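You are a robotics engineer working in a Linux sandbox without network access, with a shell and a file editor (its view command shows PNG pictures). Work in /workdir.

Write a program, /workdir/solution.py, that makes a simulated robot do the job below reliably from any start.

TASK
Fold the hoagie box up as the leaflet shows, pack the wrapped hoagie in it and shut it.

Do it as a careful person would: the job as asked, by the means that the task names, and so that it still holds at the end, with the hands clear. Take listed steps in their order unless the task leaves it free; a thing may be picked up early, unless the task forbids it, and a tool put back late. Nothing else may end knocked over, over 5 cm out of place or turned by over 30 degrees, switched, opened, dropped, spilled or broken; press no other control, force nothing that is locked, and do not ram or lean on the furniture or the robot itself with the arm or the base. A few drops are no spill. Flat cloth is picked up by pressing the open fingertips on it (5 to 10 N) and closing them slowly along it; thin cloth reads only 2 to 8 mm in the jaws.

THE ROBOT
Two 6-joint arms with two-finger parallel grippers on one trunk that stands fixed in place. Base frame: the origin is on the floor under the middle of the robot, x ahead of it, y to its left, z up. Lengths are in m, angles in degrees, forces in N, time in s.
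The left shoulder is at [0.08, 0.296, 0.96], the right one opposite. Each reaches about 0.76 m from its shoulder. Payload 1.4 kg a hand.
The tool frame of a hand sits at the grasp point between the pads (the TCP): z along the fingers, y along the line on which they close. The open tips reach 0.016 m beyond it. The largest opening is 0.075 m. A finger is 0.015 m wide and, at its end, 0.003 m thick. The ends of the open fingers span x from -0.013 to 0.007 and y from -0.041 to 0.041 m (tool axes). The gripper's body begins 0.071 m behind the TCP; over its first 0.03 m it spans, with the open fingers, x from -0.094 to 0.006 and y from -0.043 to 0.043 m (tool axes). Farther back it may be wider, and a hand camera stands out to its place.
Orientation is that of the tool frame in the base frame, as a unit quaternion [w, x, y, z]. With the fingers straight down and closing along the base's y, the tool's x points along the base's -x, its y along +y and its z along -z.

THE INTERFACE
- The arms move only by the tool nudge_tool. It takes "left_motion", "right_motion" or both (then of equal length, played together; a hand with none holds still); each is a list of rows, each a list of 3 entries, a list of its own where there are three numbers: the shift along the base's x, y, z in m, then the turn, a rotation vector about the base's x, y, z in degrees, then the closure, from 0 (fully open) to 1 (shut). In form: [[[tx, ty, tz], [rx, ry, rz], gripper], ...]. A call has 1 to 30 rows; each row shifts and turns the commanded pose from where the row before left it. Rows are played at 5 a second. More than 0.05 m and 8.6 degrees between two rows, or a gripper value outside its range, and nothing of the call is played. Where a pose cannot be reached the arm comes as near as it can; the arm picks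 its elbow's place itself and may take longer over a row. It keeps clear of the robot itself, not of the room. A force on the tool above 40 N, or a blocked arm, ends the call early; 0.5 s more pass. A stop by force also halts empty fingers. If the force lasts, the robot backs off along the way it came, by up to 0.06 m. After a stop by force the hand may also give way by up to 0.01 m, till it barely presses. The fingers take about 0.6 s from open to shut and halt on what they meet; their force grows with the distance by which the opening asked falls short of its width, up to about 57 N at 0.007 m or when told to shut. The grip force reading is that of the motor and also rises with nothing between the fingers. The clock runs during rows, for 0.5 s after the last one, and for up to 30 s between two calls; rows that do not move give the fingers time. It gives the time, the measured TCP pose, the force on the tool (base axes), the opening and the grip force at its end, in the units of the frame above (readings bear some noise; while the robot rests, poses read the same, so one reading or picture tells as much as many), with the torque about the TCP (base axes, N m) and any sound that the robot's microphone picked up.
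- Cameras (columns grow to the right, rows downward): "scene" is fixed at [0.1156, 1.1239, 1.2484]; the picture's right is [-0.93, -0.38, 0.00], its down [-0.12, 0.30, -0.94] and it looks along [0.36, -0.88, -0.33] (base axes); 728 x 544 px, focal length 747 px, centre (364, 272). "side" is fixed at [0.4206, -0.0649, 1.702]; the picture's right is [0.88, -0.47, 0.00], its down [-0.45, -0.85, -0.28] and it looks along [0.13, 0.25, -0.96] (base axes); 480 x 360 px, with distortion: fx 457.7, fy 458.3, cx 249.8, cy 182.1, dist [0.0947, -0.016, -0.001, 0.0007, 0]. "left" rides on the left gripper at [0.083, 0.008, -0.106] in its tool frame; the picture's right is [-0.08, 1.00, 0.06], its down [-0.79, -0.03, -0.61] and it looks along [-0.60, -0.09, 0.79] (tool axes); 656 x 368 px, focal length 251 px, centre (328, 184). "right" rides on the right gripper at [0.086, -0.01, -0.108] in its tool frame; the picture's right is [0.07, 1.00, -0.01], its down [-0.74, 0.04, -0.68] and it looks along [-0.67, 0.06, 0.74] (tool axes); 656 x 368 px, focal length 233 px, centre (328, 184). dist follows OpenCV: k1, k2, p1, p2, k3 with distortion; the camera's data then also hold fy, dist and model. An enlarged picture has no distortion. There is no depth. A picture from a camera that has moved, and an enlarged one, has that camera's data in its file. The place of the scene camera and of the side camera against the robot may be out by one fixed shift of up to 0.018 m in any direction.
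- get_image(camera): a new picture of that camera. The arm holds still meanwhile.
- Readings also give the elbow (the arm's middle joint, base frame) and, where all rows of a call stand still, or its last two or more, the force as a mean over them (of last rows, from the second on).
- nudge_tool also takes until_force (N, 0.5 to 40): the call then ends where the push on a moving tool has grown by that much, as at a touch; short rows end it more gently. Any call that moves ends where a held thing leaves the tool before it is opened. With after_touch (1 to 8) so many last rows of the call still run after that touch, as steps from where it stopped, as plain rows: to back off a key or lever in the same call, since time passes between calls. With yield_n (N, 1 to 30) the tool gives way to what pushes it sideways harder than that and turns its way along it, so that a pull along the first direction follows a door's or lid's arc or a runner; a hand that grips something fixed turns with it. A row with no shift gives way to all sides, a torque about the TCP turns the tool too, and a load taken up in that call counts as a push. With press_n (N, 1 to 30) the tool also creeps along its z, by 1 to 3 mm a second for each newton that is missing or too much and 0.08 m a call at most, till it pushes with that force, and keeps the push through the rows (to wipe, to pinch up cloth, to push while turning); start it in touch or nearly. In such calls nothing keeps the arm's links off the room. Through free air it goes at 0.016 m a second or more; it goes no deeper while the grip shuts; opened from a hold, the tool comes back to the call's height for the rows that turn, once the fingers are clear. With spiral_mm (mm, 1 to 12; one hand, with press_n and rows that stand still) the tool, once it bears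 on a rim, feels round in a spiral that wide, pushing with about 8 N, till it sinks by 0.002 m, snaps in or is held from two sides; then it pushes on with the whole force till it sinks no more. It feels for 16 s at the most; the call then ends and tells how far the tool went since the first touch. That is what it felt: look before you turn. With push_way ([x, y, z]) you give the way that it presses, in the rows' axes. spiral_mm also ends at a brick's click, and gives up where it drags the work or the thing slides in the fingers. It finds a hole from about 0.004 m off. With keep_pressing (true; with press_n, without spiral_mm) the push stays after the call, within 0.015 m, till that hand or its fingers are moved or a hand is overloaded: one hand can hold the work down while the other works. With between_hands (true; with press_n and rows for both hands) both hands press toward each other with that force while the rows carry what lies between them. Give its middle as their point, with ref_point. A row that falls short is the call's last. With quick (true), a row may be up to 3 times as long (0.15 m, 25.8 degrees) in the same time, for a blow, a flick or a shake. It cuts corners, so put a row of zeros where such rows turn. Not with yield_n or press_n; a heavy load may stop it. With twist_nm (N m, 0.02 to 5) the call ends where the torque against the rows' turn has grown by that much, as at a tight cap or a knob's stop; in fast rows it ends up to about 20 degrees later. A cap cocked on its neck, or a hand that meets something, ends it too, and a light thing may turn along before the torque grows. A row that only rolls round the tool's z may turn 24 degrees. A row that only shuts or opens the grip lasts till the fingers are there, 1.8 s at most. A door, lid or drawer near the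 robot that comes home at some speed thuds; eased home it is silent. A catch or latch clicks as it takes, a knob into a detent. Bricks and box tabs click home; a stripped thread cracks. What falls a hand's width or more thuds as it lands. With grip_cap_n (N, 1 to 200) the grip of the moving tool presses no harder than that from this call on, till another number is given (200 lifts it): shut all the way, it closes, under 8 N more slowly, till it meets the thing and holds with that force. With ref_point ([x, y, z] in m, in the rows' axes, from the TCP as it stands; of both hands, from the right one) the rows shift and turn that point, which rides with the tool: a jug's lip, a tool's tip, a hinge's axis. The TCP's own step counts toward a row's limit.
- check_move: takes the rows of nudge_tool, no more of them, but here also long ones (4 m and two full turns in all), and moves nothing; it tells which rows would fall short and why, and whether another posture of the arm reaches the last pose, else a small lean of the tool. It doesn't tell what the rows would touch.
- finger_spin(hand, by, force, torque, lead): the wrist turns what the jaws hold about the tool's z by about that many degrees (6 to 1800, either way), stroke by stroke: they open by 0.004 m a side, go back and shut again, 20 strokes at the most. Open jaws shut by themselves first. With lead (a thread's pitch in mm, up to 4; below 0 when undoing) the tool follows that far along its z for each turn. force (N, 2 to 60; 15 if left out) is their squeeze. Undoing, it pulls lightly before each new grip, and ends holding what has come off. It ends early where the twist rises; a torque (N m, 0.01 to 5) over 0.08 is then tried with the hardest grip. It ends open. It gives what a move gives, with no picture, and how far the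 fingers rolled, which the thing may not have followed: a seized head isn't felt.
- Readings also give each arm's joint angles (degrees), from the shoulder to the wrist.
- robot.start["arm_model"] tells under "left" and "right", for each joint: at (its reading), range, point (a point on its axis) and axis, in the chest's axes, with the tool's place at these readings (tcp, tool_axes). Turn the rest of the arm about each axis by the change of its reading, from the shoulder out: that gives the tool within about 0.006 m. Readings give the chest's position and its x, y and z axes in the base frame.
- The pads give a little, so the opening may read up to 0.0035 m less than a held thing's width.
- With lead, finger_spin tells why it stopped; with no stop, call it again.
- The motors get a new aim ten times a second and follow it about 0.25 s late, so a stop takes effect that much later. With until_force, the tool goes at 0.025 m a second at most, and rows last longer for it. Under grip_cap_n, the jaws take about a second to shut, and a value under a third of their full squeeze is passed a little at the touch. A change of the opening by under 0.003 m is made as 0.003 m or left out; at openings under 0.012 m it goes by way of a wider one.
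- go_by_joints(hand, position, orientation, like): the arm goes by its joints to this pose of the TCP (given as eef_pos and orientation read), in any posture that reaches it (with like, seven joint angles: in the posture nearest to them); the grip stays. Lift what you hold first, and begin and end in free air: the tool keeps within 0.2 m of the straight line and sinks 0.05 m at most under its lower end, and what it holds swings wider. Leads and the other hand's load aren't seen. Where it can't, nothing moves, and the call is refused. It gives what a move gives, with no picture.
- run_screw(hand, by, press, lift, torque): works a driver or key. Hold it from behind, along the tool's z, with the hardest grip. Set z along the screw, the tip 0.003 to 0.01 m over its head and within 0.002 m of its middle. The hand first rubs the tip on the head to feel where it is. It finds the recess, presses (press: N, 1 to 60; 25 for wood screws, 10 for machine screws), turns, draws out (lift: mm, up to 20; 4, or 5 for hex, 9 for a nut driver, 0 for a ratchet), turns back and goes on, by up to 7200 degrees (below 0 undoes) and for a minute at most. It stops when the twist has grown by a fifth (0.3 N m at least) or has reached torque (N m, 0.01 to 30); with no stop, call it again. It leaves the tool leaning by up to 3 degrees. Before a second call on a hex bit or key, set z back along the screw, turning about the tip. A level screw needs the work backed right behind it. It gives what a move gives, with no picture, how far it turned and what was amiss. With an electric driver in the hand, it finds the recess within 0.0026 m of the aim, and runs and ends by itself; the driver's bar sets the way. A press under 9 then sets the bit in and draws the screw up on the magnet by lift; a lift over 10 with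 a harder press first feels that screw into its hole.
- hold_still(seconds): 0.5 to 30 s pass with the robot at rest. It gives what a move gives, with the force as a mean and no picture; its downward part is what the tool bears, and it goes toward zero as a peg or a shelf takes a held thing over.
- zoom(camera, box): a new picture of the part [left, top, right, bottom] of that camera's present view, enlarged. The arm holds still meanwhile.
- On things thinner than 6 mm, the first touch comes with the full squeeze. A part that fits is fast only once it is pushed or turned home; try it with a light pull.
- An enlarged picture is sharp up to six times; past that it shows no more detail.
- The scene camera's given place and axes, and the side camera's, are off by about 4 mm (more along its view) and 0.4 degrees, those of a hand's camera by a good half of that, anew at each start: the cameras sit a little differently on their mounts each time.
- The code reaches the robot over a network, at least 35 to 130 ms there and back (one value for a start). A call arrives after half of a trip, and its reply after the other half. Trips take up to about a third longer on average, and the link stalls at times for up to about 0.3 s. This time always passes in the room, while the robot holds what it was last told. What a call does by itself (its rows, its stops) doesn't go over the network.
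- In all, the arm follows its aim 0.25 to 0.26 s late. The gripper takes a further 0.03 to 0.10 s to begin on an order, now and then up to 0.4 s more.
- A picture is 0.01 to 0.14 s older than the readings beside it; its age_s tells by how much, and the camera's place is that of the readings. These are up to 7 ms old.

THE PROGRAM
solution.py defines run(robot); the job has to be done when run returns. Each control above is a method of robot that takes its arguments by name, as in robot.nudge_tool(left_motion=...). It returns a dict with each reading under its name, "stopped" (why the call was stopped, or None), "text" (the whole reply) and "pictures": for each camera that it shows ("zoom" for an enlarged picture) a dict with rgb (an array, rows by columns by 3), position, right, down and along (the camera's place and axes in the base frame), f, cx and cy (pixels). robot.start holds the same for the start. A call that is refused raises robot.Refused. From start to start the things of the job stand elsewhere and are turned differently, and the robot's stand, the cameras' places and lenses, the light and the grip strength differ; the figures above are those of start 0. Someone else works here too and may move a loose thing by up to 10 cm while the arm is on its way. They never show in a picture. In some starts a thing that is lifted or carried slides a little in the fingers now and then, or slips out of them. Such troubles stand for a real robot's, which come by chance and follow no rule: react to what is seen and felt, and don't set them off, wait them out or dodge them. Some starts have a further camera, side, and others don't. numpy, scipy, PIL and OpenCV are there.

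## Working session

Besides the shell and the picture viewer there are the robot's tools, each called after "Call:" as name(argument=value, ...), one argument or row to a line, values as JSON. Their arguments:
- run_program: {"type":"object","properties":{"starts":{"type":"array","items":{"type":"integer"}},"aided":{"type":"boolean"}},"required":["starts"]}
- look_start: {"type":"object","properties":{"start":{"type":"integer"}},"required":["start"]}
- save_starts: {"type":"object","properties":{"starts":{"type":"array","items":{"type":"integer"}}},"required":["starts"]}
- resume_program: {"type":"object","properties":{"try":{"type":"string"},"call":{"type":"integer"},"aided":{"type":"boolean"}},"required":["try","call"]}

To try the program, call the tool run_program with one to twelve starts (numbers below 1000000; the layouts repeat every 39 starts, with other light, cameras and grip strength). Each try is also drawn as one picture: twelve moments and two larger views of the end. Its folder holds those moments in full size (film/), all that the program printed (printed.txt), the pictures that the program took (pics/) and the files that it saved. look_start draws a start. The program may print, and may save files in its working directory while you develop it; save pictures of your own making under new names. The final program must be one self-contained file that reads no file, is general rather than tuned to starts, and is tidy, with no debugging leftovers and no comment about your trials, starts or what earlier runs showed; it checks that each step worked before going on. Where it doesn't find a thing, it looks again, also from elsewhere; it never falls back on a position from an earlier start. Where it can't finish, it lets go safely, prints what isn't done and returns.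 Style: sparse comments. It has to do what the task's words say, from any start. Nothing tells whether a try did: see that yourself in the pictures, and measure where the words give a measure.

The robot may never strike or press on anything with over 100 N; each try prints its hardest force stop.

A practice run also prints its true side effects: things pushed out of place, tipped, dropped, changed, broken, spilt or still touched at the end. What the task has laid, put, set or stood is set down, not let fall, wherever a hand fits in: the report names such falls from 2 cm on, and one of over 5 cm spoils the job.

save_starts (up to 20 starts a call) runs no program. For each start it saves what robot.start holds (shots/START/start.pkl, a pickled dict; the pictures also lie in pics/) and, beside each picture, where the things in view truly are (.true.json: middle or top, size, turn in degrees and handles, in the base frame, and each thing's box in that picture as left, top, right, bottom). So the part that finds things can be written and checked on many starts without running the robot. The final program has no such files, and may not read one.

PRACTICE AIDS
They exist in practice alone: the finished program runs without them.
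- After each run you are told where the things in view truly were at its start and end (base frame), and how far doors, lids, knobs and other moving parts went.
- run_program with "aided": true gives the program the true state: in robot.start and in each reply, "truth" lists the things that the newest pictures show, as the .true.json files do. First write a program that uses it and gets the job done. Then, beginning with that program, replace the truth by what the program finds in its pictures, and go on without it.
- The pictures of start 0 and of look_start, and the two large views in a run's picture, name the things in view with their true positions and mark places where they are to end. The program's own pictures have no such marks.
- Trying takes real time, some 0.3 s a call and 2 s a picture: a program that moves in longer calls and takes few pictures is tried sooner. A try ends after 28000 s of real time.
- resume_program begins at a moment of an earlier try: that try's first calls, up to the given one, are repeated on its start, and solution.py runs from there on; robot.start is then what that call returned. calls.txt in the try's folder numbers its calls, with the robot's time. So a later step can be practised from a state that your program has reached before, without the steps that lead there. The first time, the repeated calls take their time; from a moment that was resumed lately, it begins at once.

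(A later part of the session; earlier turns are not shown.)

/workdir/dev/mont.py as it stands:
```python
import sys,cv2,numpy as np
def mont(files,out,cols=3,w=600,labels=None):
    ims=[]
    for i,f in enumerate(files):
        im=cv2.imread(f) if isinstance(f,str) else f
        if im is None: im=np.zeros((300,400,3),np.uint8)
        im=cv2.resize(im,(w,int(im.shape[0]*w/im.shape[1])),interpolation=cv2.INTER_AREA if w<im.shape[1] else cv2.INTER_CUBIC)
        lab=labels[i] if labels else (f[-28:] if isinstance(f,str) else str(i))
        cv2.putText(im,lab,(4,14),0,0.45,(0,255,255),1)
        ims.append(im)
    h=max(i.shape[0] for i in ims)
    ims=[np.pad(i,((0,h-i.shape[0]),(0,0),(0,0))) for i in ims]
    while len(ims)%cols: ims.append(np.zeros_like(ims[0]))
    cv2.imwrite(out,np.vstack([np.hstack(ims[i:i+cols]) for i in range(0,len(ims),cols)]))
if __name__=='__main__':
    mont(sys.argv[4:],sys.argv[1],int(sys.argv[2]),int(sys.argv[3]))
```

View /workdir/view/m.png

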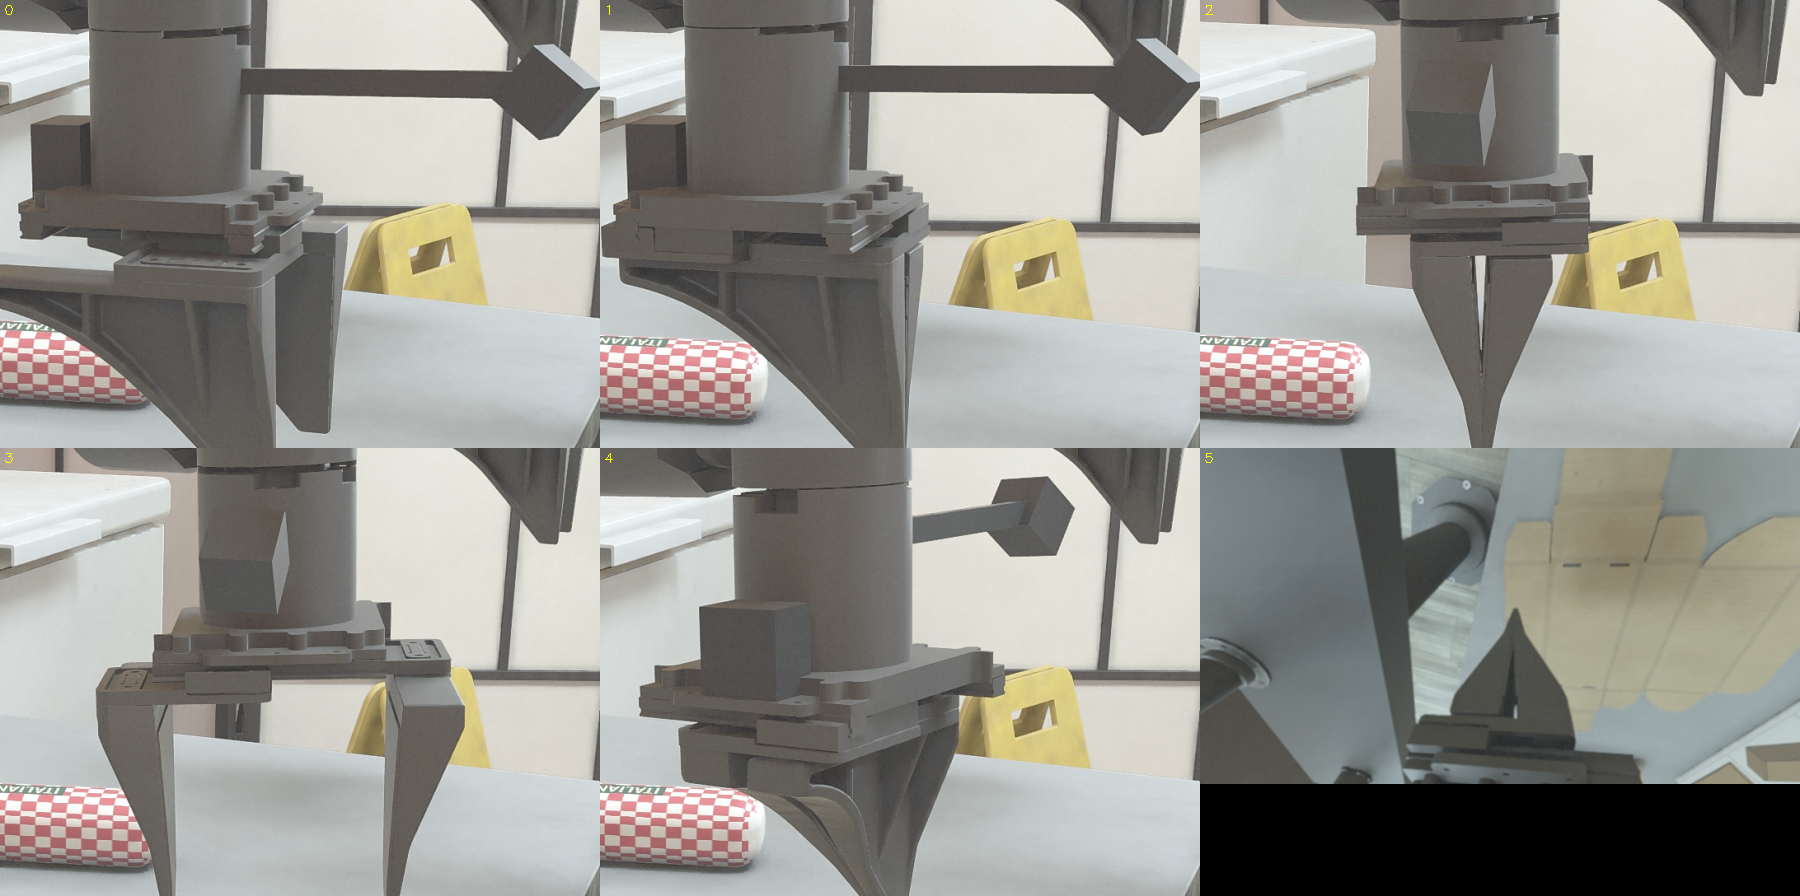

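```bash
cd /workdir; cat > dev/lib0.py <<'E'
import numpy as np, json, pickle
from scipy.spatial.transform import Rotation as Rot
LOG=open('log.txt','w')
def log(*a):
    print(*a,file=LOG,flush=True)
np.set_printoptions(precision=1,suppress=True,linewidth=200)
def rv(v): return Rot.from_rotvec(np.radians(v)).as_matrix()
def Rz(a): return rv([0,0,a])
def Rx(a): return rv([a,0,0])
def Ry(a): return rv([0,a,0])
def q2R(q): return Rot.from_quat([q[1],q[2],q[3],q[0]]).as_matrix()
def logR(R): return np.degrees(Rot.from_matrix(R).as_rotvec())
DOWN=np.diag([-1.,1,-1])
def proj(cam,P):
    P=np.asarray(P,float)-np.array(cam['position'])
    return np.stack([cam['cx']+cam['f']*(P@cam['right'])/(P@cam['along']),cam['cy']+cam['f']*(P@cam['down'])/(P@cam['along'])],-1)
SH={'front wall':'F','back wall':'B','lid':'Lid','tuck flap':'T','left front ear':'lfe','right front ear':'rfe','left back ear':'lbe','right back ear':'rbe','left outer wall':'lo','right outer wall':'ro','left wall top':'lt','right wall top':'rt','left inner wall':'li','right inner wall':'ri','left lid wing':'lw','right lid wing':'rw'}
class Bot:
    """poses are fingertip poses in mm in the box frame (z=0 table)"""
    def __init__(s,robot):
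        s.robot=robot; s.r=robot.start; s.cmd={}; s.g={}
        s.scene=robot.start['pictures'].get('scene') if robot.start.get('pictures') else None
        for h in ('left','right'):
            s.cmd[h]=(np.array(s.r[h+'_eef_pos']),q2R(s.r[h+'_orientation'])); s.g[h]=float(np.clip(1-s.r[h+'_opening']/0.075,0,1))
        s.off={'left':np.zeros(3),'right':np.zeros(3)}
        s.frame()
    def truth(s): return {t['name'].replace('hoagie box ',''):t for t in s.r.get('truth',[])}
    def frame(s):
        T=s.truth()
        if 'hoagie box' not in T:
            s.r=s.robot.get_image(camera='scene'); T=s.truth()
        b=T['hoagie box']; s.o=np.array(b['centre'])-[0,0,0.0015]; y=b['yaw']+90
        s.F=Rz((y+90)%180-90)
    def W(s,h,p,R):
        R=s.F@R; return s.o+s.F@(np.array(p,float)+s.off[h])/1000-R[:,2]*0.016,R
    def B(s,h,p,R): return s.F.T@(p+R[:,2]*0.016-s.o)*1000-s.off[h],s.F.T@R
    def at(s,h): return s.B(h,np.array(s.r[h+'_eef_pos']),q2R(s.r[h+'_orientation']))
    def aim(s,h): return s.B(h,*s.cmd[h])
    def sync(s,h): s.cmd[h]=(np.array(s.r[h+'_eef_pos']),q2R(s.r[h+'_orientation']))
    def go(s,left=None,right=None,step=25,turn=8,**kw):
        ways={h:w if isinstance(w,list) else [w] for h,w in (('left',left),('right',right)) if w is not None}
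        n=max(len(w) for w in ways.values()); rows={h:[] for h in ways}
        for i in range(n):
            seg={}; k=1
            for h,w in ways.items():
                p,R,*g=w[min(i,len(w)-1)]
                p0,R0=s.cmd[h]
                if p is None: p=s.aim(h)[0]
                if R is None: R=s.aim(h)[1]
                p,R=s.W(h,p,R); g=g[0] if g else s.g[h]
                a=logR(R@R0.T); t0=p0+R0[:,2]*.016; t1=p+R[:,2]*.016
                k=max(k,int(np.ceil(np.linalg.norm(t1-t0)*1000/step)),int(np.ceil(np.linalg.norm(a)/turn)))
                seg[h]=(t0,t1,R0,a,g); s.cmd[h]=(p,R); s.g[h]=g
            for h,(t0,t1,R0,a,g) in seg.items():
                P=[t0+(t1-t0)*j/k-(rv(a*j/k)@R0)[:,2]*.016 for j in range(k+1)]
                rows[h]+=[[(P[j+1]-P[j]).tolist(),(a/k).tolist(),float(g)] for j in range(k)]
        N=len(next(iter(rows.values())))
        for i in range(0,N,30):
            s.r=s.robot.nudge_tool(**{h+'_motion':r[i:i+30] for h,r in rows.items()},**kw)
            if s.r['stopped']:
                log('   STOP',s.r['stopped'])
                for h in rows: s.sync(h)
                break
        return s.r
    def rel(s,h,d,**kw):
        p,R=s.aim(h); return s.go(**{h:(p+np.array(d,float),R)},**kw)
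    def wait(s,t=0.5): s.r=s.robot.hold_still(seconds=t)
    def st(s,tag,hands=('left','right')):
        T=s.truth(); o=f"{tag} t{s.r['t']:.0f}"
        for h in hands: o+=f" {h[0].upper()}{s.at(h)[0]} d{s.aim(h)[0]-s.at(h)[0]} f{s.F.T@s.r[h+'_contact_force']}"
        o+=' | '+' '.join(f"{v}={T[k]['now']:.0f}" for k,v in SH.items() if k in T and abs(T[k]['now'])>=0.5)
        if 'hoagie box' in T:
            b=T['hoagie box']; o+=f" | box{s.F.T@(np.array(b['centre'])-s.o)*1000} y{b['yaw']:.0f} t{b['tilt']}"
        for k in s.r:
            if 'sound' in k or 'heard' in k: o+=f' {k}:{s.r[k]}'
        log(o)
    def zoom(s,p,w=90,cam='scene'):
        if s.scene is None: s.scene=s.robot.get_image(camera='scene')['pictures']['scene']
        c=proj(s.scene,s.o+s.F@np.array(p,float)/1000)
        c=np.clip(c,[w*4/3,w],[728-w*4/3,544-w])
        s.robot.zoom(camera=cam,box=[int(c[0]-w*4/3),int(c[1]-w),int(c[0]+w*4/3),int(c[1]+w)])
    def pic(s,cam='scene'):
        s.r=s.robot.get_image(camera=cam); return s.r['pictures'][cam]
E
cat > dev/mk.sh <<'E'
#!/bin/bash
cat "$@" > /workdir/solution.py; python3 -m py_compile /workdir/solution.py
E
chmod +x dev/mk.sh
cat > dev/last.sh <<'E'
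#!/bin/bash
d=$(ls -d /workdir/runs/*|tail -1); echo $d; cat $d/log.txt 2>/dev/null || find $d -name log.txt -exec cat {} \; ; ls $d/pics | grep png | grep -v ^000 | tr '\n' ' '; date
E
chmod +x dev/last.sh
cat > dev/e1.py <<'E'
def run(robot):
    b=Bot(robot); b.st('start')
    b.go(left=([0,265,100],DOWN,1),right=([0,-40,100],DOWN,1)); b.st('above')
    b.go(left=([0,265,20],DOWN,1),right=([0,-40,20],DOWN,1)); b.st('above')
    b.zoom([0,255,20],45)
    for z in range(12,-13,-3):
        b.go(left=([0,265,z],DOWN,1),right=([0,-40,z+3],DOWN,1)); b.st('z%d'%z)
    b.zoom([0,255,20],45)
    z=b.at('left')[0][2]
    b.go(left=([0,265,z-1],DOWN,1)); b.st('rest')
    for v in range(256,234,-3):
        b.go(left=([0,v,z-1],DOWN,1)); b.st('v%d'%v,['left'])
    b.zoom([0,255,20],45)
    for dz in (3,6,10,15,20,30):
        b.go(left=([0,116+np.sqrt(122**2-dz**2),z+dz],DOWN,1)); b.st('up%d'%dz,['left'])
    b.zoom([0,220,20],65)
E
dev/mk.sh dev/lib0.py dev/e1.py
```

```text
(no output)
```

Call:
run_program(
  starts=[12],
  aided=true,
)

```text
start 12: the program ran to its end; ended at 24 s after 30 calls; force stops 0; side effects: hoagie box is still touched; picture: runs/005_start12/film.png
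truly, at the start (base frame, m): hoagie box middle [0.344, 0.046, 0.736], turned -77.0 degrees; wrapped hoagie middle [0.515, -0.209, 0.757], turned 11.0 degrees; hoagie box inside top [0.348, 0.047, 0.738], turned -77.0 degrees; hoagie box left outer wall middle [0.311, 0.189, 0.736], turned to -0.0 degrees (shut 90.0, open 0.0); hoagie box left front ear middle [0.234, 0.16, 0.736], turned to -0.0 degrees (shut 90.0, open 0.0); hoagie box left wall top middle [0.304, 0.222, 0.736], turned to 0.0 degrees (shut 90.0, open 0.0); hoagie box right front ear middle [0.294, -0.104, 0.736], turned to -0.0 degrees (shut 90.0, open 0.0); hoagie box left inner wall middle [0.296, 0.255, 0.736], turned to 0.0 degrees (shut 90.0, open 0.0); hoagie box left back ear middle [0.393, 0.197, 0.736], turned to 0.0 degrees (shut 90.0, open 0.0); hoagie box right inner wall middle [0.391, -0.162, 0.736], turned to 0.0 degrees (shut 90.0, open 0.0); hoagie box right wall top middle [0.384, -0.129, 0.736], turned to 0.0 degrees (shut 90.0, open 0.0); hoagie box front wall middle [0.263, 0.028, 0.736], turned to -0.0 degrees (shut 90.0, open 0.0); hoagie box right outer wall middle [0.376, -0.096, 0.736], turned to 0.0 degrees (shut 90.0, open 0.0); hoagie box back wall middle [0.425, 0.065, 0.736], turned to -0.0 degrees (shut 90.0, open 0.0); hoagie box left lid wing middle [0.476, 0.207, 0.736], turned to 0.0 degrees (shut 90.0, open 0.0); hoagie box right back ear middle [0.454, -0.067, 0.736], turned to 0.0 degrees (shut 90.0, open 0.0)
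truly, at the end (base frame, m): hoagie box middle [0.345, 0.043, 0.736], turned -77.0 degrees; wrapped hoagie middle [0.515, -0.209, 0.757], turned 11.0 degrees; hoagie box inside top [0.348, 0.044, 0.738], turned -77.0 degrees; hoagie box left inner wall middle [0.295, 0.251, 0.738], turned to 1.1 degrees (shut 90.0, open 0.0); hoagie box left wall top middle [0.303, 0.219, 0.737], turned to 1.2 degrees (shut 90.0, open 0.0); hoagie box back wall middle [0.425, 0.063, 0.736], turned to -0.0 degrees (shut 90.0, open 0.0); hoagie box right outer wall middle [0.379, -0.099, 0.736], turned to 0.0 degrees (shut 90.0, open 0.0); hoagie box left outer wall middle [0.31, 0.186, 0.736], turned to 0.2 degrees (shut 90.0, open 0.0); hoagie box front wall middle [0.264, 0.024, 0.736], turned to 0.0 degrees (shut 90.0, open 0.0); hoagie box right back ear middle [0.455, -0.069, 0.736], turned to 0.0 degrees (shut 90.0, open 0.0); hoagie box right front ear middle [0.297, -0.107, 0.736], turned to 0.0 degrees (shut 90.0, open 0.0); hoagie box right wall top middle [0.386, -0.132, 0.736], turned to -0.0 degrees (shut 90.0, open 0.0); hoagie box left back ear middle [0.392, 0.194, 0.736], turned to 0.0 degrees (shut 90.0, open 0.0); hoagie box left front ear middle [0.234, 0.156, 0.736], turned to 0.0 degrees (shut 90.0, open 0.0); hoagie box right inner wall middle [0.394, -0.164, 0.736], turned to -0.0 degrees (shut 90.0, open 0.0); hoagie box lid middle [0.505, 0.082, 0.736], turned to 0.0 degrees (shut 90.0, open 0.0)
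truly, parts that move: hoagie box left outer wall turns from 90 (shut) to 0 (open) degrees: -0 at the start, -0 to 2.3 on the way, 0.2 at the end; hoagie box left front ear turns from 90 (shut) to 0 (open) degrees: -0 at the start, -0 to -0 on the way, 0 at the end; hoagie box left wall top turns from 90 (shut) to 0 (open) degrees: 0 at the start, 0 to 1.2 on the way, 1.2 at the end; hoagie box right front ear turns from 90 (shut) to 0 (open) degrees: -0 at the start, -0 to -0 on the way, 0 at the end; hoagie box left inner wall turns from 90 (shut) to 0 (open) degrees: 0 at the start, 0 to 1.1 on the way, 1.1 at the end; hoagie box left back ear turns from 90 (shut) to 0 (open) degrees: 0 at the start, 0 to 0 on the way, 0 at the end; hoagie box right inner wall turns from 90 (shut) to 0 (open) degrees: 0 at the start, 0 to 0 on the way, -0 at the end; hoagie box right wall top turns from 90 (shut) to 0 (open) degrees: 0 at the start, 0 to 0 on the way, -0 at the end
```

```bash
cd /workdir; dev/last.sh
```

```text
/workdir/runs/005_start12
start t0 L[-19.9 109.5 255.3] d[0. 0. 0.] f[ 0.   1.  -0.2] R[ -97.6 -191.7  266.1] d[0. 0. 0.] f[0.3 0.  0.8] |  | box[0.  0.  1.5] y-77 t0
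above t3 L[ -0.5 265.1 101.8] d[ 0.5 -0.1 -1.8] f[ 0.9 -0.3  0.5] R[  0.9 -39.5 101.9] d[-0.9 -0.5 -1.9] f[2.6 0.4 0.1] |  | box[0.  0.  1.5] y-77 t0
above t4 L[  0.8 264.9  21.8] d[-0.8  0.1 -1.8] f[ 0.1 -0.3  0. ] R[  1.2 -39.7  23.6] d[-1.2 -0.3 -3.6] f[-2.8 -2.1  0.7] |  | box[0.  0.  1.5] y-77 t0
z12 t5 L[ -0.3 264.7  13.7] d[ 0.3  0.3 -1.7] f[-0.3 -0.   0.6] R[  1.7 -39.8  17.7] d[-1.7 -0.2 -2.7] f[ 3.8  1.8 -1.9] |  | box[0.  0.  1.5] y-77 t0
z9 t6 L[ -0.2 264.9  11. ] d[ 0.2  0.1 -2. ] f[-0.7 -0.   1.5] R[  1.9 -38.5  15.8] d[-1.9 -1.5 -3.8] f[-1.   1.6  0.7] |  | box[0.  0.  1.5] y-77 t0
z6 t7 L[  1.  265.1   8.1] d[-1.  -0.1 -2.1] f[ 0.6 -0.6  1.4] R[  1.7 -39.8  12.5] d[-1.7 -0.2 -3.5] f[1.2 0.7 0.8] |  | box[0.  0.  1.5] y-77 t0
z3 t8 L[  1.  264.6   5. ] d[-1.   0.4 -2. ] f[-0.3  0.7  1.3] R[  1.2 -39.1   9.8] d[-1.2 -0.9 -3.8] f[0.4 0.5 1.2] |  | box[0.  0.  1.5] y-77 t0
z0 t8 L[  0.6 264.8   2.1] d[-0.6  0.2 -2.1] f[ 0.  -1.1  0.2] R[  1.8 -38.8   7.1] d[-1.8 -1.2 -4.1] f[0.2 0.3 0.3] |  | box[0.  0.  1.5] y-77 t0
z-3 t9 L[  1.1 264.9  -1. ] d[-1.1  0.1 -2. ] f[ 0.1 -0.   0.8] R[  1.2 -38.8   5.3] d[-1.2 -1.2 -5.3] f[ 0.  -0.3  1. ] |  | box[0.  0.  1.5] y-77 t0
z-6 t10 L[  1.1 264.8  -1.1] d[-1.1  0.2 -4.9] f[-0.2  0.4  5.4] R[  1.4 -38.3   4.8] d[-1.4 -1.7 -7.8] f[-0.6  0.5  3.6] |  | box[0.  0.  1.5] y-77 t0
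z-9 t11 L[  1.1 264.8  -1.2] d[-1.1  0.2 -7.8] f[0.  1.  7.5] R[  1.5 -38.2   4.7] d[ -1.5  -1.8 -10.7] f[ 1.  -0.4  4.4] |  | box[0.  0.  1.5] y-77 t0
z-12 t12 L[  1.1 264.8  -1.4] d[ -1.1   0.2 -10.6] f[-1.   1.5 11. ] R[  1.8 -38.6   4.4] d[ -1.8  -1.4 -13.4] f[-1.3 -0.9  4.6] |  | box[0.  0.  1.5] y-77 t0
rest t12 L[  1.1 264.8  -0.9] d[-1.1  0.2 -1.5] f[1.1 0.6 4.4] R[  1.8 -38.6   4.5] d[ -1.8  -1.4 -13.5] f[-0.4 -1.9  7.5] |  | box[0.  0.  1.5] y-77 t0
v256 t13 L[  0.9 263.   -0.7] d[-0.9 -7.  -1.7] f[-0.1  1.9  2.1] |  | box[0.  0.  1.5] y-77 t0
v253 t14 L[  0.2 259.1  -0.6] d[-0.2 -6.1 -1.8] f[-1.1  1.1  1. ] |  | box[0.  0.  1.5] y-77 t0
v250 t15 L[ -0.5 253.7  -0.8] d[ 0.5 -3.7 -1.6] f[-1.2  1.1  3.4] |  | box[0.  0.  1.5] y-77 t0
v247 t16 L[ -0.1 250.8  -0.7] d[ 0.1 -3.8 -1.7] f[-0.4  0.5  0.9] |  | box[0.  0.  1.5] y-77 t0
v244 t16 L[  0.9 248.3  -0.9] d[-0.9 -4.3 -1.5] f[-0.2  0.9  0.5] |  | box[0.  0.  1.5] y-77 t0
v241 t17 L[  1.  248.1  -0.7] d[-1.  -7.1 -1.7] f[-0.3  2.6  1.9] |  | box[0.  0.  1.5] y-77 t0
v238 t18 L[  1.2 247.7  -0.7] d[-1.2 -9.7 -1.7] f[-0.5  4.2  5.1] |  | box[0.  0.  1.5] y-77 t0
v235 t19 L[  0.7 245.9  -0.5] d[ -0.7 -10.9  -1.9] f[-1.1  2.3  1.7] |  | box[-0.2 -1.   1.5] y-77 t0
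up3 t20 L[ -0.5 246.    0. ] d[ 0.5 -8.   1.6] f[ 0.3  1.  -1.2] |  | box[-0.4 -1.9  1.5] y-77 t0
up6 t20 L[ -1.2 245.5   2.6] d[ 1.2 -7.6  2. ] f[ 2.5  1.  -1.8] | lo=1 | box[-0.4 -1.9  1.5] y-77 t0
up10 t21 L[ -1.4 245.3   6.6] d[ 1.4 -7.7  2. ] f[ 0.5  1.2 -1.6] | lo=2 lt=1 li=1 | box[-0.4 -1.9  1.5] y-77 t0
up15 t22 L[ -0.8 242.6  11.2] d[ 0.8 -5.5  2.4] f[-0.5  0.1 -0.8] | lt=1 li=1 | box[ 0.3 -3.1  1.5] y-77 t0
up20 t23 L[ -0.7 241.   16.9] d[ 0.7 -4.6  1.7] f[-0.9  0.1 -0.7] | lt=1 li=1 | box[ 0.3 -3.1  1.5] y-77 t0
up30 t24 L[ -1.  238.6  27.2] d[ 1.  -4.3  1.4] f[ 0.2 -1.  -0.7] | lt=1 li=1 | box[ 0.3 -3.1  1.5] y-77 t0
003_zoom.png 015_zoom.png 026_zoom.png 034_zoom.png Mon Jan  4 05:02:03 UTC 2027
```

```bash
cd /workdir; cat > dev/pv.sh <<'E'
#!/bin/bash
# pv.sh cols width [glob]: montage of last run's pictures
d=${RUN:-$(ls -d /workdir/runs/*|tail -1)}
python3 - "$d" "$@" <<'P'
import sys,glob,cv2,numpy as np
sys.path.insert(0,'/workdir/dev')
from mont import mont
d=sys.argv[1]; cols=int(sys.argv[2]); w=int(sys.argv[3]); pats=sys.argv[4:] or ['*zoom']
fs=[f for p in pats for f in sorted(glob.glob(f'{d}/pics/{p}.png'))]
mont([(255*(cv2.imread(f)/255.)**0.75).astype(np.uint8) for f in fs],'/workdir/view/m.png',cols,w,[f.split('/')[-1][:-4] for f in fs])
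P
E
chmod +x dev/pv.sh; dev/pv.sh 2 560
```

```text
(no output)
```

View /workdir/view/m.png

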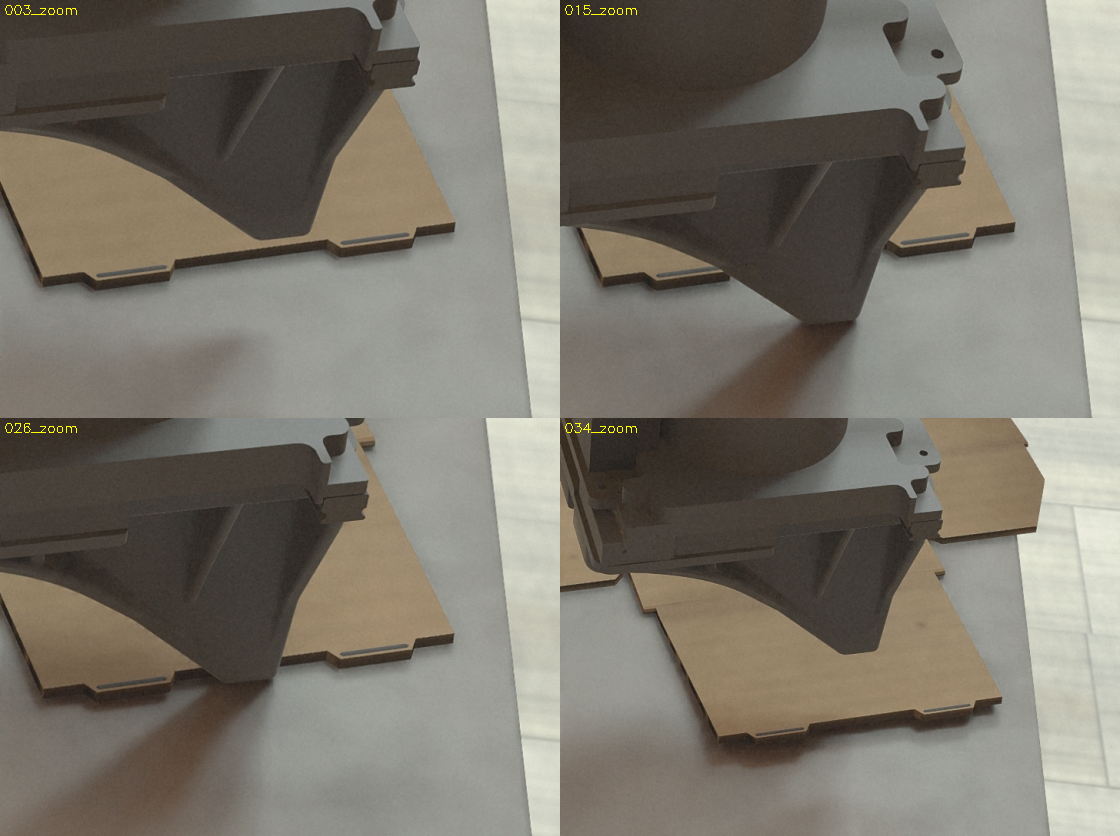

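```bash
cd /workdir; cat > dev/e2.py <<'E'
def fing(p,R,g,side):
    """mid-tip position such that the inner tip edge of one finger is at p"""
    return np.array(p,float)-R[:,1]*side*37.5*(1-g)
def run(robot):
    b=Bot(robot); b.st('start')
    R=Rx(-30)@DOWN; g=0.3
    L=lambda v,z,R=R,g=g:(fing([0,v,z],R,g,1),R,g)
    b.go(left=L(262,100),right=([0,-40,100],DOWN,1))
    b.go(left=L(262,15),right=([0,-40,10],DOWN,1)); b.st('above')
    b.go(right=([0,-40,-28],DOWN,1),step=8)
    for z in range(3,-10,-3):
        b.go(left=L(262,z)); b.st('z%d'%z)
    b.zoom([0,255,20],45)
    z=b.at('left')[0][2]-(L(0,0)[0][2])-1.5
    for v in range(250,228,-4):
        b.go(left=L(v,z)); b.st('v%d'%v,['left'])
    b.zoom([0,255,20],45)
    for dz in (4,8,12,20,30,45):
        b.go(left=L(116+np.sqrt(114**2-dz**2),z+dz)); b.st('up%d'%dz,['left'])
    b.zoom([0,220,20],65)
E
dev/mk.sh dev/lib0.py dev/e2.py
```

```text
(no output)
```

Call:
run_program(
  starts=[12],
  aided=true,
)

```text
start 12: the program ran to its end; ended at 20 s after 23 calls; force stops 0; side effects: hoagie box is still touched; picture: runs/006_start12/film.png
truly, at the start (base frame, m): hoagie box middle [0.344, 0.046, 0.736], turned -77.0 degrees; wrapped hoagie middle [0.515, -0.209, 0.757], turned 11.0 degrees; hoagie box inside top [0.348, 0.047, 0.738], turned -77.0 degrees; hoagie box left outer wall middle [0.311, 0.189, 0.736], turned to -0.0 degrees (shut 90.0, open 0.0); hoagie box left front ear middle [0.234, 0.16, 0.736], turned to -0.0 degrees (shut 90.0, open 0.0); hoagie box left wall top middle [0.304, 0.222, 0.736], turned to 0.0 degrees (shut 90.0, open 0.0); hoagie box right front ear middle [0.294, -0.104, 0.736], turned to -0.0 degrees (shut 90.0, open 0.0); hoagie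 box left inner wall middle [0.296, 0.255, 0.736], turned to 0.0 degrees (shut 90.0, open 0.0); hoagie box left back ear middle [0.393, 0.197, 0.736], turned to 0.0 degrees (shut 90.0, open 0.0); hoagie box right inner wall middle [0.391, -0.162, 0.736], turned to 0.0 degrees (shut 90.0, open 0.0); hoagie box right wall top middle [0.384, -0.129, 0.736], turned to 0.0 degrees (shut 90.0, open 0.0); hoagie box front wall middle [0.263, 0.028, 0.736], turned to -0.0 degrees (shut 90.0, open 0.0); hoagie box right outer wall middle [0.376, -0.096, 0.736], turned to 0.0 degrees (shut 90.0, open 0.0); hoagie box back wall middle [0.425, 0.065, 0.736], turned to -0.0 degrees (shut 90.0, open 0.0); hoagie box left lid wing middle [0.476, 0.207, 0.736], turned to 0.0 degrees (shut 90.0, open 0.0); hoagie box right back ear middle [0.454, -0.067, 0.736], turned to 0.0 degrees (shut 90.0, open 0.0)
truly, at the end (base frame, m): hoagie box middle [0.344, 0.046, 0.736], turned -77.0 degrees; wrapped hoagie middle [0.515, -0.209, 0.757], turned 11.0 degrees; hoagie box inside top [0.348, 0.047, 0.738], turned -77.0 degrees; hoagie box left inner wall middle [0.296, 0.254, 0.737], turned to 0.7 degrees (shut 90.0, open 0.0); hoagie box left wall top middle [0.304, 0.222, 0.737], turned to 0.5 degrees (shut 90.0, open 0.0); hoagie box left outer wall middle [0.311, 0.189, 0.736], turned to 0.2 degrees (shut 90.0, open 0.0); hoagie box right outer wall middle [0.377, -0.097, 0.736], turned to 0.0 degrees (shut 90.0, open 0.0); hoagie box back wall middle [0.425, 0.065, 0.736], turned to 0.0 degrees (shut 90.0, open 0.0); hoagie box front wall middle [0.263, 0.028, 0.736], turned to 0.0 degrees (shut 90.0, open 0.0); hoagie box right back ear middle [0.454, -0.068, 0.736], turned to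 0.0 degrees (shut 90.0, open 0.0); hoagie box right front ear middle [0.295, -0.104, 0.736], turned to 0.0 degrees (shut 90.0, open 0.0); hoagie box left back ear middle [0.393, 0.196, 0.736], turned to 0.0 degrees (shut 90.0, open 0.0); hoagie box right wall top middle [0.384, -0.13, 0.736], turned to -0.0 degrees (shut 90.0, open 0.0); hoagie box left front ear middle [0.234, 0.16, 0.736], turned to 0.0 degrees (shut 90.0, open 0.0); hoagie box right inner wall middle [0.392, -0.162, 0.736], turned to -0.0 degrees (shut 90.0, open 0.0); hoagie box lid middle [0.504, 0.083, 0.736], turned to 0.0 degrees (shut 90.0, open 0.0)
truly, parts that move: hoagie box left outer wall turns from 90 (shut) to 0 (open) degrees: -0 at the start, -0 to 2.5 on the way, 0.2 at the end; hoagie box left front ear turns from 90 (shut) to 0 (open) degrees: -0 at the start, -0 to -0 on the way, 0 at the end; hoagie box left wall top turns from 90 (shut) to 0 (open) degrees: 0 at the start, 0 to 3.3 on the way, 0.5 at the end; hoagie box right front ear turns from 90 (shut) to 0 (open) degrees: -0 at the start, -0 to -0 on the way, 0 at the end; hoagie box left inner wall turns from 90 (shut) to 0 (open) degrees: 0 at the start, 0 to 3.1 on the way, 0.7 at the end; hoagie box left back ear turns from 90 (shut) to 0 (open) degrees: 0 at the start, 0 to 0 on the way, 0 at the end; hoagie box right inner wall turns from 90 (shut) to 0 (open) degrees: 0 at the start, 0 to 0 on the way, -0 at the end; hoagie box right wall top turns from 90 (shut) to 0 (open) degrees: 0 at the start, 0 to 0 on the way, -0 at the end
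```

```bash
cd /workdir; dev/last.sh; dev/pv.sh 3 480
```

```text
/workdir/runs/006_start12
start t0 L[-19.9 109.5 255.3] d[0. 0. 0.] f[ 0.   1.  -0.2] R[ -97.6 -191.7  266.1] d[0. 0. 0.] f[0.3 0.  0.8] |  | box[0.  0.  1.5] y-77 t0
above t4 L[  0.8 240.4  29.9] d[-0.8 -1.1 -1.8] f[0.8 0.7 0.4] R[  1.8 -38.8  13.5] d[-1.8 -1.2 -3.5] f[ 3.2  1.8 -0.3] |  | box[0.  0.  1.5] y-77 t0
z3 t6 L[  0.8 240.2  17.4] d[-0.8 -0.9 -1.3] f[-0.4 -0.6  0.8] R[  1.3 -39.3   3.2] d[ -1.3  -0.7 -31.2] f[-3.  -2.2 10.2] |  | box[0.  0.  1.5] y-77 t0
z0 t7 L[  0.3 240.2  14.2] d[-0.3 -0.9 -1.1] f[ 1.5 -0.1  1.2] R[  1.4 -39.2   3.2] d[ -1.4  -0.8 -31.2] f[-3.3 -2.  10.4] |  | box[0.  0.  1.5] y-77 t0
z-3 t8 L[  0.7 240.3  11.5] d[-0.7 -1.  -1.4] f[ 0.1  0.3 -0.2] R[  1.4 -39.2   3.2] d[ -1.4  -0.8 -31.2] f[-3.4 -2.5 10.4] |  | box[0.  0.  1.5] y-77 t0
z-6 t9 L[  1.  240.1   9.6] d[-1.  -0.9 -2.5] f[-0.1  1.4  3.5] R[  1.4 -39.2   3.2] d[ -1.4  -0.8 -31.2] f[-2.5 -2.6 10.2] |  | box[0.  0.  1.5] y-77 t0
z-9 t10 L[  1.1 240.    9.5] d[-1.1 -0.8 -5.4] f[-0.4  1.9  6.5] R[  1.4 -39.2   3.1] d[ -1.4  -0.8 -31.1] f[-3.4 -2.2 10.3] |  | box[0.  0.  1.5] y-77 t0
v250 t11 L[  1.8 230.9   9.7] d[-1.8 -3.7 -1.7] f[1.7 0.2 0.9] |  | box[0.  0.  1.5] y-77 t0
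v246 t11 L[  3.5 229.4   9.4] d[-3.5 -6.1 -1.4] f[0.9 3.7 1.9] |  | box[0.2 1.  1.5] y-77 t0
v242 t12 L[  4.  228.5   9.1] d[-4.  -9.2 -1.1] f[-0.5  6.4  6.5] |  | box[0.2 1.  1.5] y-77 t0
v238 t13 L[  3.4 220.8   8.9] d[-3.4 -5.5 -0.9] f[1.  1.7 1. ] |  | box[0.2 1.  1.5] y-77 t0
v234 t14 L[  4.1 220.3   9. ] d[-4.1 -9.  -1. ] f[0.4 4.6 4.1] |  | box[0.  0.  1.5] y-77 t0
v230 t14 L[  4.4 219.6   8.6] d[ -4.4 -12.3  -0.6] f[-0.5  7.1  7.5] |  | box[0.  0.  1.5] y-77 t0
up4 t15 L[  4.4 219.6   8.9] d[ -4.4 -12.4   3.1] f[1.3 6.2 2.9] |  | box[0.  0.  1.5] y-77 t0
up8 t16 L[  3.5 220.   11. ] d[ -3.5 -13.    5. ] f[ 2.   5.1 -1.8] | lo=1 | box[0.  0.  1.5] y-77 t0
up12 t17 L[  3.5 219.7  14.5] d[ -3.5 -13.    5.5] f[ 1.1  5.1 -0.4] | lo=2 lt=1 li=1 | box[0.  0.  1.5] y-77 t0
up20 t18 L[  3.4 218.8  21.4] d[ -3.4 -13.3   6.6] f[-0.1  4.3  0.1] | lo=2 lt=3 li=3 | box[0.  0.  1.5] y-77 t0
up30 t19 L[ -1.3 207.8  34.4] d[ 1.3 -4.5  3.5] f[ 0.4  0.2 -1.3] | lt=0 li=1 | box[0.  0.  1.5] y-77 t0
up45 t19 L[ -0.5 202.   49.9] d[ 0.5 -4.   3.1] f[ 2.1 -0.1 -2.1] | lt=0 li=1 | box[0.  0.  1.5] y-77 t0
010_zoom.png 018_zoom.png 026_zoom.png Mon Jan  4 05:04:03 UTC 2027
```

View /workdir/view/m.png

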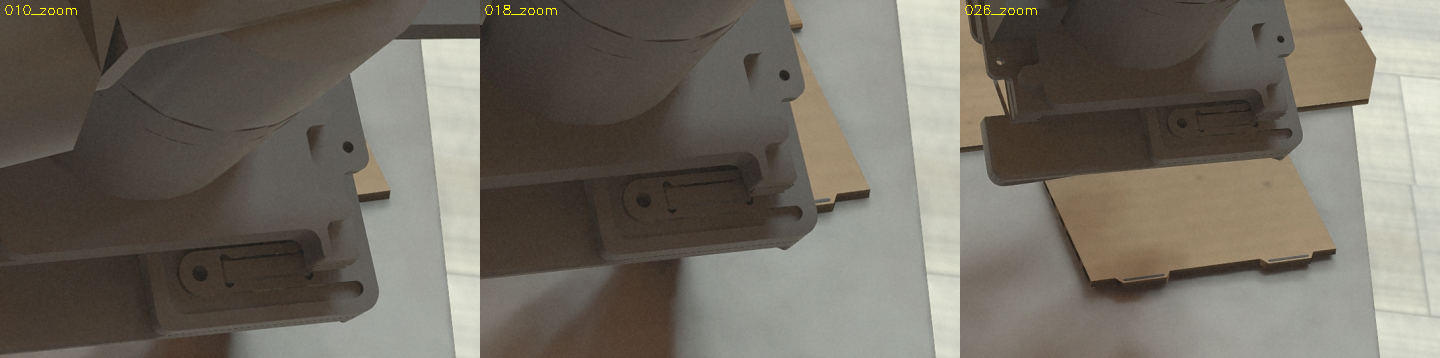

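```bash
cd /workdir; cat > dev/e2.py <<'E'
def fing(p,R,g,side):
    return np.array(p,float)-R[:,1]*side*37.5*(1-g)
def run(robot):
    b=Bot(robot); b.st('start')
    R=Rx(-35)@DOWN; g=0.6
    L=lambda v,z,R=R,g=g:(fing([0,v,z],R,g,1),R,g)
    b.go(left=L(256,100),right=([0,-40,100],DOWN,1))
    b.go(left=L(256,15),right=([0,-40,10],DOWN,1)); b.st('above')
    b.go(right=([0,-40,-28],DOWN,1),step=8)
    b.go(left=L(256,-9),step=5)
    z=b.at('left')[0][2]-(L(0,0)[0][2])+0.5
    cam=b.pic('left')
    c=proj(cam,np.array(b.r['left_eef_pos'])+q2R(b.r['left_orientation'])@[0,0.012,0.016])
    box=[int(c[0]-55),int(c[1]-31),int(c[0]+55),int(c[1]+31)]
    b.go(left=L(236,z),step=4); b.st('in',['left'])
    b.go(left=L(231,z+4),step=4); b.st('in',['left'])
    robot.zoom(camera='left',box=box)
    for dz in (8,12,15,18,21,25,30):
        b.go(left=L(116+np.sqrt(114**2-dz**2),z+dz)); b.st('up%d'%dz,['left'])
        robot.zoom(camera='left',box=box)
E
dev/mk.sh dev/lib0.py dev/e2.py
```

```text
(no output)
```

Call:
run_program(
  starts=[12],
  aided=true,
)

```text
start 12: the program crashed; ended at 7 s after 5 calls; force stops 0; side effects: hoagie box is still touched; picture: runs/007_start12/film.png
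truly, at the start (base frame, m): hoagie box middle [0.344, 0.046, 0.736], turned -77.0 degrees; wrapped hoagie middle [0.515, -0.209, 0.757], turned 11.0 degrees; hoagie box inside top [0.348, 0.047, 0.738], turned -77.0 degrees; hoagie box left outer wall middle [0.311, 0.189, 0.736], turned to -0.0 degrees (shut 90.0, open 0.0); hoagie box left front ear middle [0.234, 0.16, 0.736], turned to -0.0 degrees (shut 90.0, open 0.0); hoagie box left wall top middle [0.304, 0.222, 0.736], turned to 0.0 degrees (shut 90.0, open 0.0); hoagie box right front ear middle [0.294, -0.104, 0.736], turned to -0.0 degrees (shut 90.0, open 0.0); hoagie box left inner wall middle [0.296, 0.255, 0.736], turned to 0.0 degrees (shut 90.0, open 0.0); hoagie box left back ear middle [0.393, 0.197, 0.736], turned to 0.0 degrees (shut 90.0, open 0.0); hoagie box right inner wall middle [0.391, -0.162, 0.736], turned to 0.0 degrees (shut 90.0, open 0.0); hoagie box right wall top middle [0.384, -0.129, 0.736], turned to 0.0 degrees (shut 90.0, open 0.0); hoagie box front wall middle [0.263, 0.028, 0.736], turned to -0.0 degrees (shut 90.0, open 0.0); hoagie box right outer wall middle [0.376, -0.096, 0.736], turned to 0.0 degrees (shut 90.0, open 0.0); hoagie box back wall middle [0.425, 0.065, 0.736], turned to -0.0 degrees (shut 90.0, open 0.0); hoagie box left lid wing middle [0.476, 0.207, 0.736], turned to 0.0 degrees (shut 90.0, open 0.0); hoagie box right back ear middle [0.454, -0.067, 0.736], turned to 0.0 degrees (shut 90.0, open 0.0)
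truly, at the end (base frame, m): hoagie box middle [0.344, 0.046, 0.736], turned -77.0 degrees; wrapped hoagie middle [0.515, -0.209, 0.757], turned 11.0 degrees; hoagie box inside top [0.348, 0.047, 0.738], turned -77.0 degrees; hoagie box left inner wall middle [0.296, 0.255, 0.736], turned to 0.0 degrees (shut 90.0, open 0.0); hoagie box left wall top middle [0.304, 0.222, 0.736], turned to 0.0 degrees (shut 90.0, open 0.0); hoagie box back wall middle [0.425, 0.065, 0.736], turned to 0.0 degrees (shut 90.0, open 0.0); hoagie box right outer wall middle [0.376, -0.096, 0.736], turned to 0.0 degrees (shut 90.0, open 0.0); hoagie box front wall middle [0.263, 0.028, 0.736], turned to 0.0 degrees (shut 90.0, open 0.0); hoagie box left outer wall middle [0.311, 0.189, 0.736], turned to -0.0 degrees (shut 90.0, open 0.0); hoagie box right back ear middle [0.454, -0.067, 0.736], turned to 0.0 degrees (shut 90.0, open 0.0); hoagie box right front ear middle [0.294, -0.104, 0.736], turned to 0.0 degrees (shut 90.0, open 0.0); hoagie box right wall top middle [0.384, -0.129, 0.736], turned to -0.0 degrees (shut 90.0, open 0.0); hoagie box left back ear middle [0.393, 0.197, 0.736], turned to 0.0 degrees (shut 90.0, open 0.0); hoagie box left front ear middle [0.234, 0.16, 0.736], turned to -0.0 degrees (shut 90.0, open 0.0); hoagie box right inner wall middle [0.391, -0.162, 0.736], turned to -0.0 degrees (shut 90.0, open 0.0); hoagie box lid middle [0.504, 0.083, 0.736], turned to -0.0 degrees (shut 90.0, open 0.0)
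truly, parts that move: hoagie box left outer wall turns from 90 (shut) to 0 (open) degrees: -0 at the start, -0 to -0 on the way, -0 at the end; hoagie box left front ear turns from 90 (shut) to 0 (open) degrees: -0 at the start, -0 to -0 on the way, -0 at the end; hoagie box left wall top turns from 90 (shut) to 0 (open) degrees: 0 at the start, 0 to 0 on the way, 0 at the end; hoagie box right front ear turns from 90 (shut) to 0 (open) degrees: -0 at the start, -0 to -0 on the way, 0 at the end; hoagie box left inner wall turns from 90 (shut) to 0 (open) degrees: 0 at the start, 0 to 0 on the way, 0 at the end; hoagie box left back ear turns from 90 (shut) to 0 (open) degrees: 0 at the start, 0 to 0 on the way, 0 at the end; hoagie box right inner wall turns from 90 (shut) to 0 (open) degrees: 0 at the start, 0 to 0 on the way, -0 at the end; hoagie box right wall top turns from 90 (shut) to 0 (open) degrees: 0 at the start, 0 to 0 on the way, -0 at the end
Traceback (most recent call last):
  File "solution.py", line 96, in run
    c=proj(cam,np.array(b.r['left_eef_pos'])+q2R(b.r['left_orientation'])@[0,0.012,0.016])
                        ~~~^^^^^^^^^^^^^^^^
KeyError: 'left_eef_pos'
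```

```bash
cd /workdir; dev/last.sh; dev/pv.sh 3 560 '*zoom' '00[1-9]_left'
```

```text
/workdir/runs/007_start12
start t0 L[-19.9 109.5 255.3] d[0. 0. 0.] f[ 0.   1.  -0.2] R[ -97.6 -191.7  266.1] d[0. 0. 0.] f[0.3 0.  0.8] |  | box[0.  0.  1.5] y-77 t0
above t4 L[  1.3 244.3  25.1] d[-1.3 -0.6 -1.5] f[1.7 1.7 1.1] R[  0.9 -38.7  13.7] d[-0.9 -1.3 -3.7] f[-0.4 -0.3  0.9] |  | box[0.  0.  1.5] y-77 t0
006_left.png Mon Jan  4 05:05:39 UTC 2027
```

View /workdir/view/m.png

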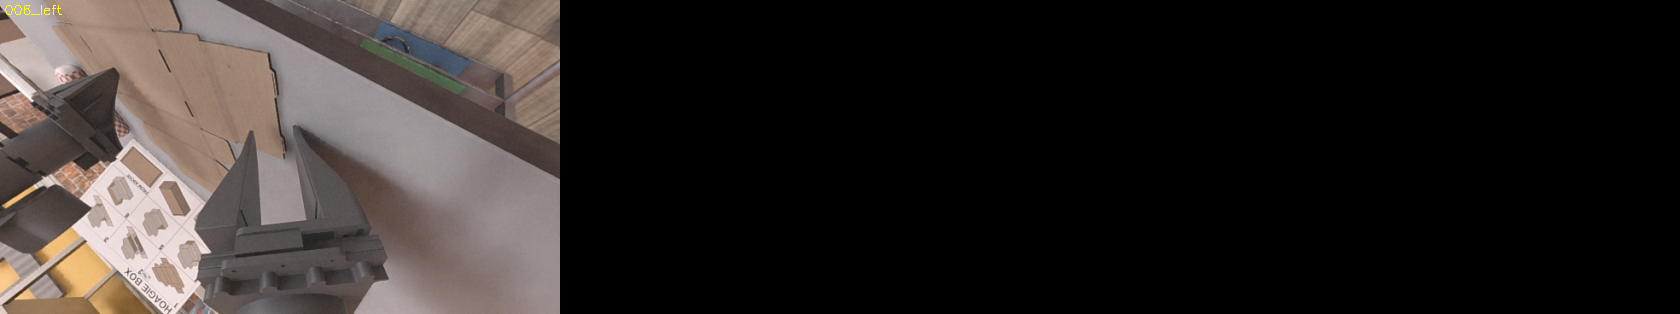

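```bash
cd /workdir; sed -i "s/s.r=s.robot.get_image(camera='scene'); T/s.r={**s.r,**s.robot.get_image(camera='scene')}; T/; s/s.r=s.robot.get_image(camera=cam); return/s.r={**s.r,**s.robot.get_image(camera=cam)}; return/" dev/lib0.py; dev/mk.sh dev/lib0.py dev/e2.py
```

```text
(no output)
```

Call:
run_program(
  starts=[12],
  aided=true,
)

```text
start 12: the program ran to its end; ended at 16 s after 22 calls; force stops 0; side effects: hoagie box is still touched; picture: runs/008_start12/film.png
truly, at the start (base frame, m): hoagie box middle [0.344, 0.046, 0.736], turned -77.0 degrees; wrapped hoagie middle [0.515, -0.209, 0.757], turned 11.0 degrees; hoagie box inside top [0.348, 0.047, 0.738], turned -77.0 degrees; hoagie box left outer wall middle [0.311, 0.189, 0.736], turned to -0.0 degrees (shut 90.0, open 0.0); hoagie box left front ear middle [0.234, 0.16, 0.736], turned to -0.0 degrees (shut 90.0, open 0.0); hoagie box left wall top middle [0.304, 0.222, 0.736], turned to 0.0 degrees (shut 90.0, open 0.0); hoagie box right front ear middle [0.294, -0.104, 0.736], turned to -0.0 degrees (shut 90.0, open 0.0); hoagie box left inner wall middle [0.296, 0.255, 0.736], turned to 0.0 degrees (shut 90.0, open 0.0); hoagie box left back ear middle [0.393, 0.197, 0.736], turned to 0.0 degrees (shut 90.0, open 0.0); hoagie box right inner wall middle [0.391, -0.162, 0.736], turned to 0.0 degrees (shut 90.0, open 0.0); hoagie box right wall top middle [0.384, -0.129, 0.736], turned to 0.0 degrees (shut 90.0, open 0.0); hoagie box front wall middle [0.263, 0.028, 0.736], turned to -0.0 degrees (shut 90.0, open 0.0); hoagie box right outer wall middle [0.376, -0.096, 0.736], turned to 0.0 degrees (shut 90.0, open 0.0); hoagie box back wall middle [0.425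, 0.065, 0.736], turned to -0.0 degrees (shut 90.0, open 0.0); hoagie box left lid wing middle [0.476, 0.207, 0.736], turned to 0.0 degrees (shut 90.0, open 0.0); hoagie box right back ear middle [0.454, -0.067, 0.736], turned to 0.0 degrees (shut 90.0, open 0.0)
truly, at the end (base frame, m): hoagie box middle [0.344, 0.046, 0.736], turned -77.0 degrees; wrapped hoagie middle [0.515, -0.209, 0.757], turned 11.0 degrees; hoagie box inside top [0.348, 0.047, 0.738], turned -77.0 degrees; hoagie box left inner wall middle [0.296, 0.255, 0.738], turned to 0.9 degrees (shut 90.0, open 0.0); hoagie box left wall top middle [0.304, 0.222, 0.737], turned to 0.8 degrees (shut 90.0, open 0.0); hoagie box back wall middle [0.425, 0.065, 0.736], turned to 0.0 degrees (shut 90.0, open 0.0); hoagie box left outer wall middle [0.311, 0.189, 0.736], turned to 0.3 degrees (shut 90.0, open 0.0); hoagie box right outer wall middle [0.376, -0.096, 0.736], turned to 0.0 degrees (shut 90.0, open 0.0); hoagie box front wall middle [0.263, 0.028, 0.736], turned to 0.0 degrees (shut 90.0, open 0.0); hoagie box right back ear middle [0.454, -0.067, 0.736], turned to 0.0 degrees (shut 90.0, open 0.0); hoagie box right front ear middle [0.294, -0.104, 0.736], turned to 0.0 degrees (shut 90.0, open 0.0); hoagie box right wall top middle [0.384, -0.129, 0.736], turned to -0.0 degrees (shut 90.0, open 0.0); hoagie box left back ear middle [0.393, 0.197, 0.736], turned to 0.0 degrees (shut 90.0, open 0.0); hoagie box left front ear middle [0.234, 0.16, 0.736], turned to -0.0 degrees (shut 90.0, open 0.0); hoagie box right inner wall middle [0.391, -0.162, 0.736], turned to -0.0 degrees (shut 90.0, open 0.0); hoagie box lid middle [0.504, 0.083, 0.736], turned to -0.0 degrees (shut 90.0, open 0.0)
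truly, parts that move: hoagie box left outer wall turns from 90 (shut) to 0 (open) degrees: -0 at the start, -0 to 2.3 on the way, 0.3 at the end; hoagie box left front ear turns from 90 (shut) to 0 (open) degrees: -0 at the start, -0 to -0 on the way, -0 at the end; hoagie box left wall top turns from 90 (shut) to 0 (open) degrees: 0 at the start, 0 to 3.2 on the way, 0.8 at the end; hoagie box right front ear turns from 90 (shut) to 0 (open) degrees: -0 at the start, -0 to -0 on the way, 0 at the end; hoagie box left inner wall turns from 90 (shut) to 0 (open) degrees: 0 at the start, 0 to 3.1 on the way, 0.9 at the end; hoagie box left back ear turns from 90 (shut) to 0 (open) degrees: 0 at the start, 0 to 0 on the way, 0 at the end; hoagie box right inner wall turns from 90 (shut) to 0 (open) degrees: 0 at the start, 0 to 0 on the way, -0 at the end; hoagie box right wall top turns from 90 (shut) to 0 (open) degrees: 0 at the start, 0 to 0 on the way, -0 at the end
```

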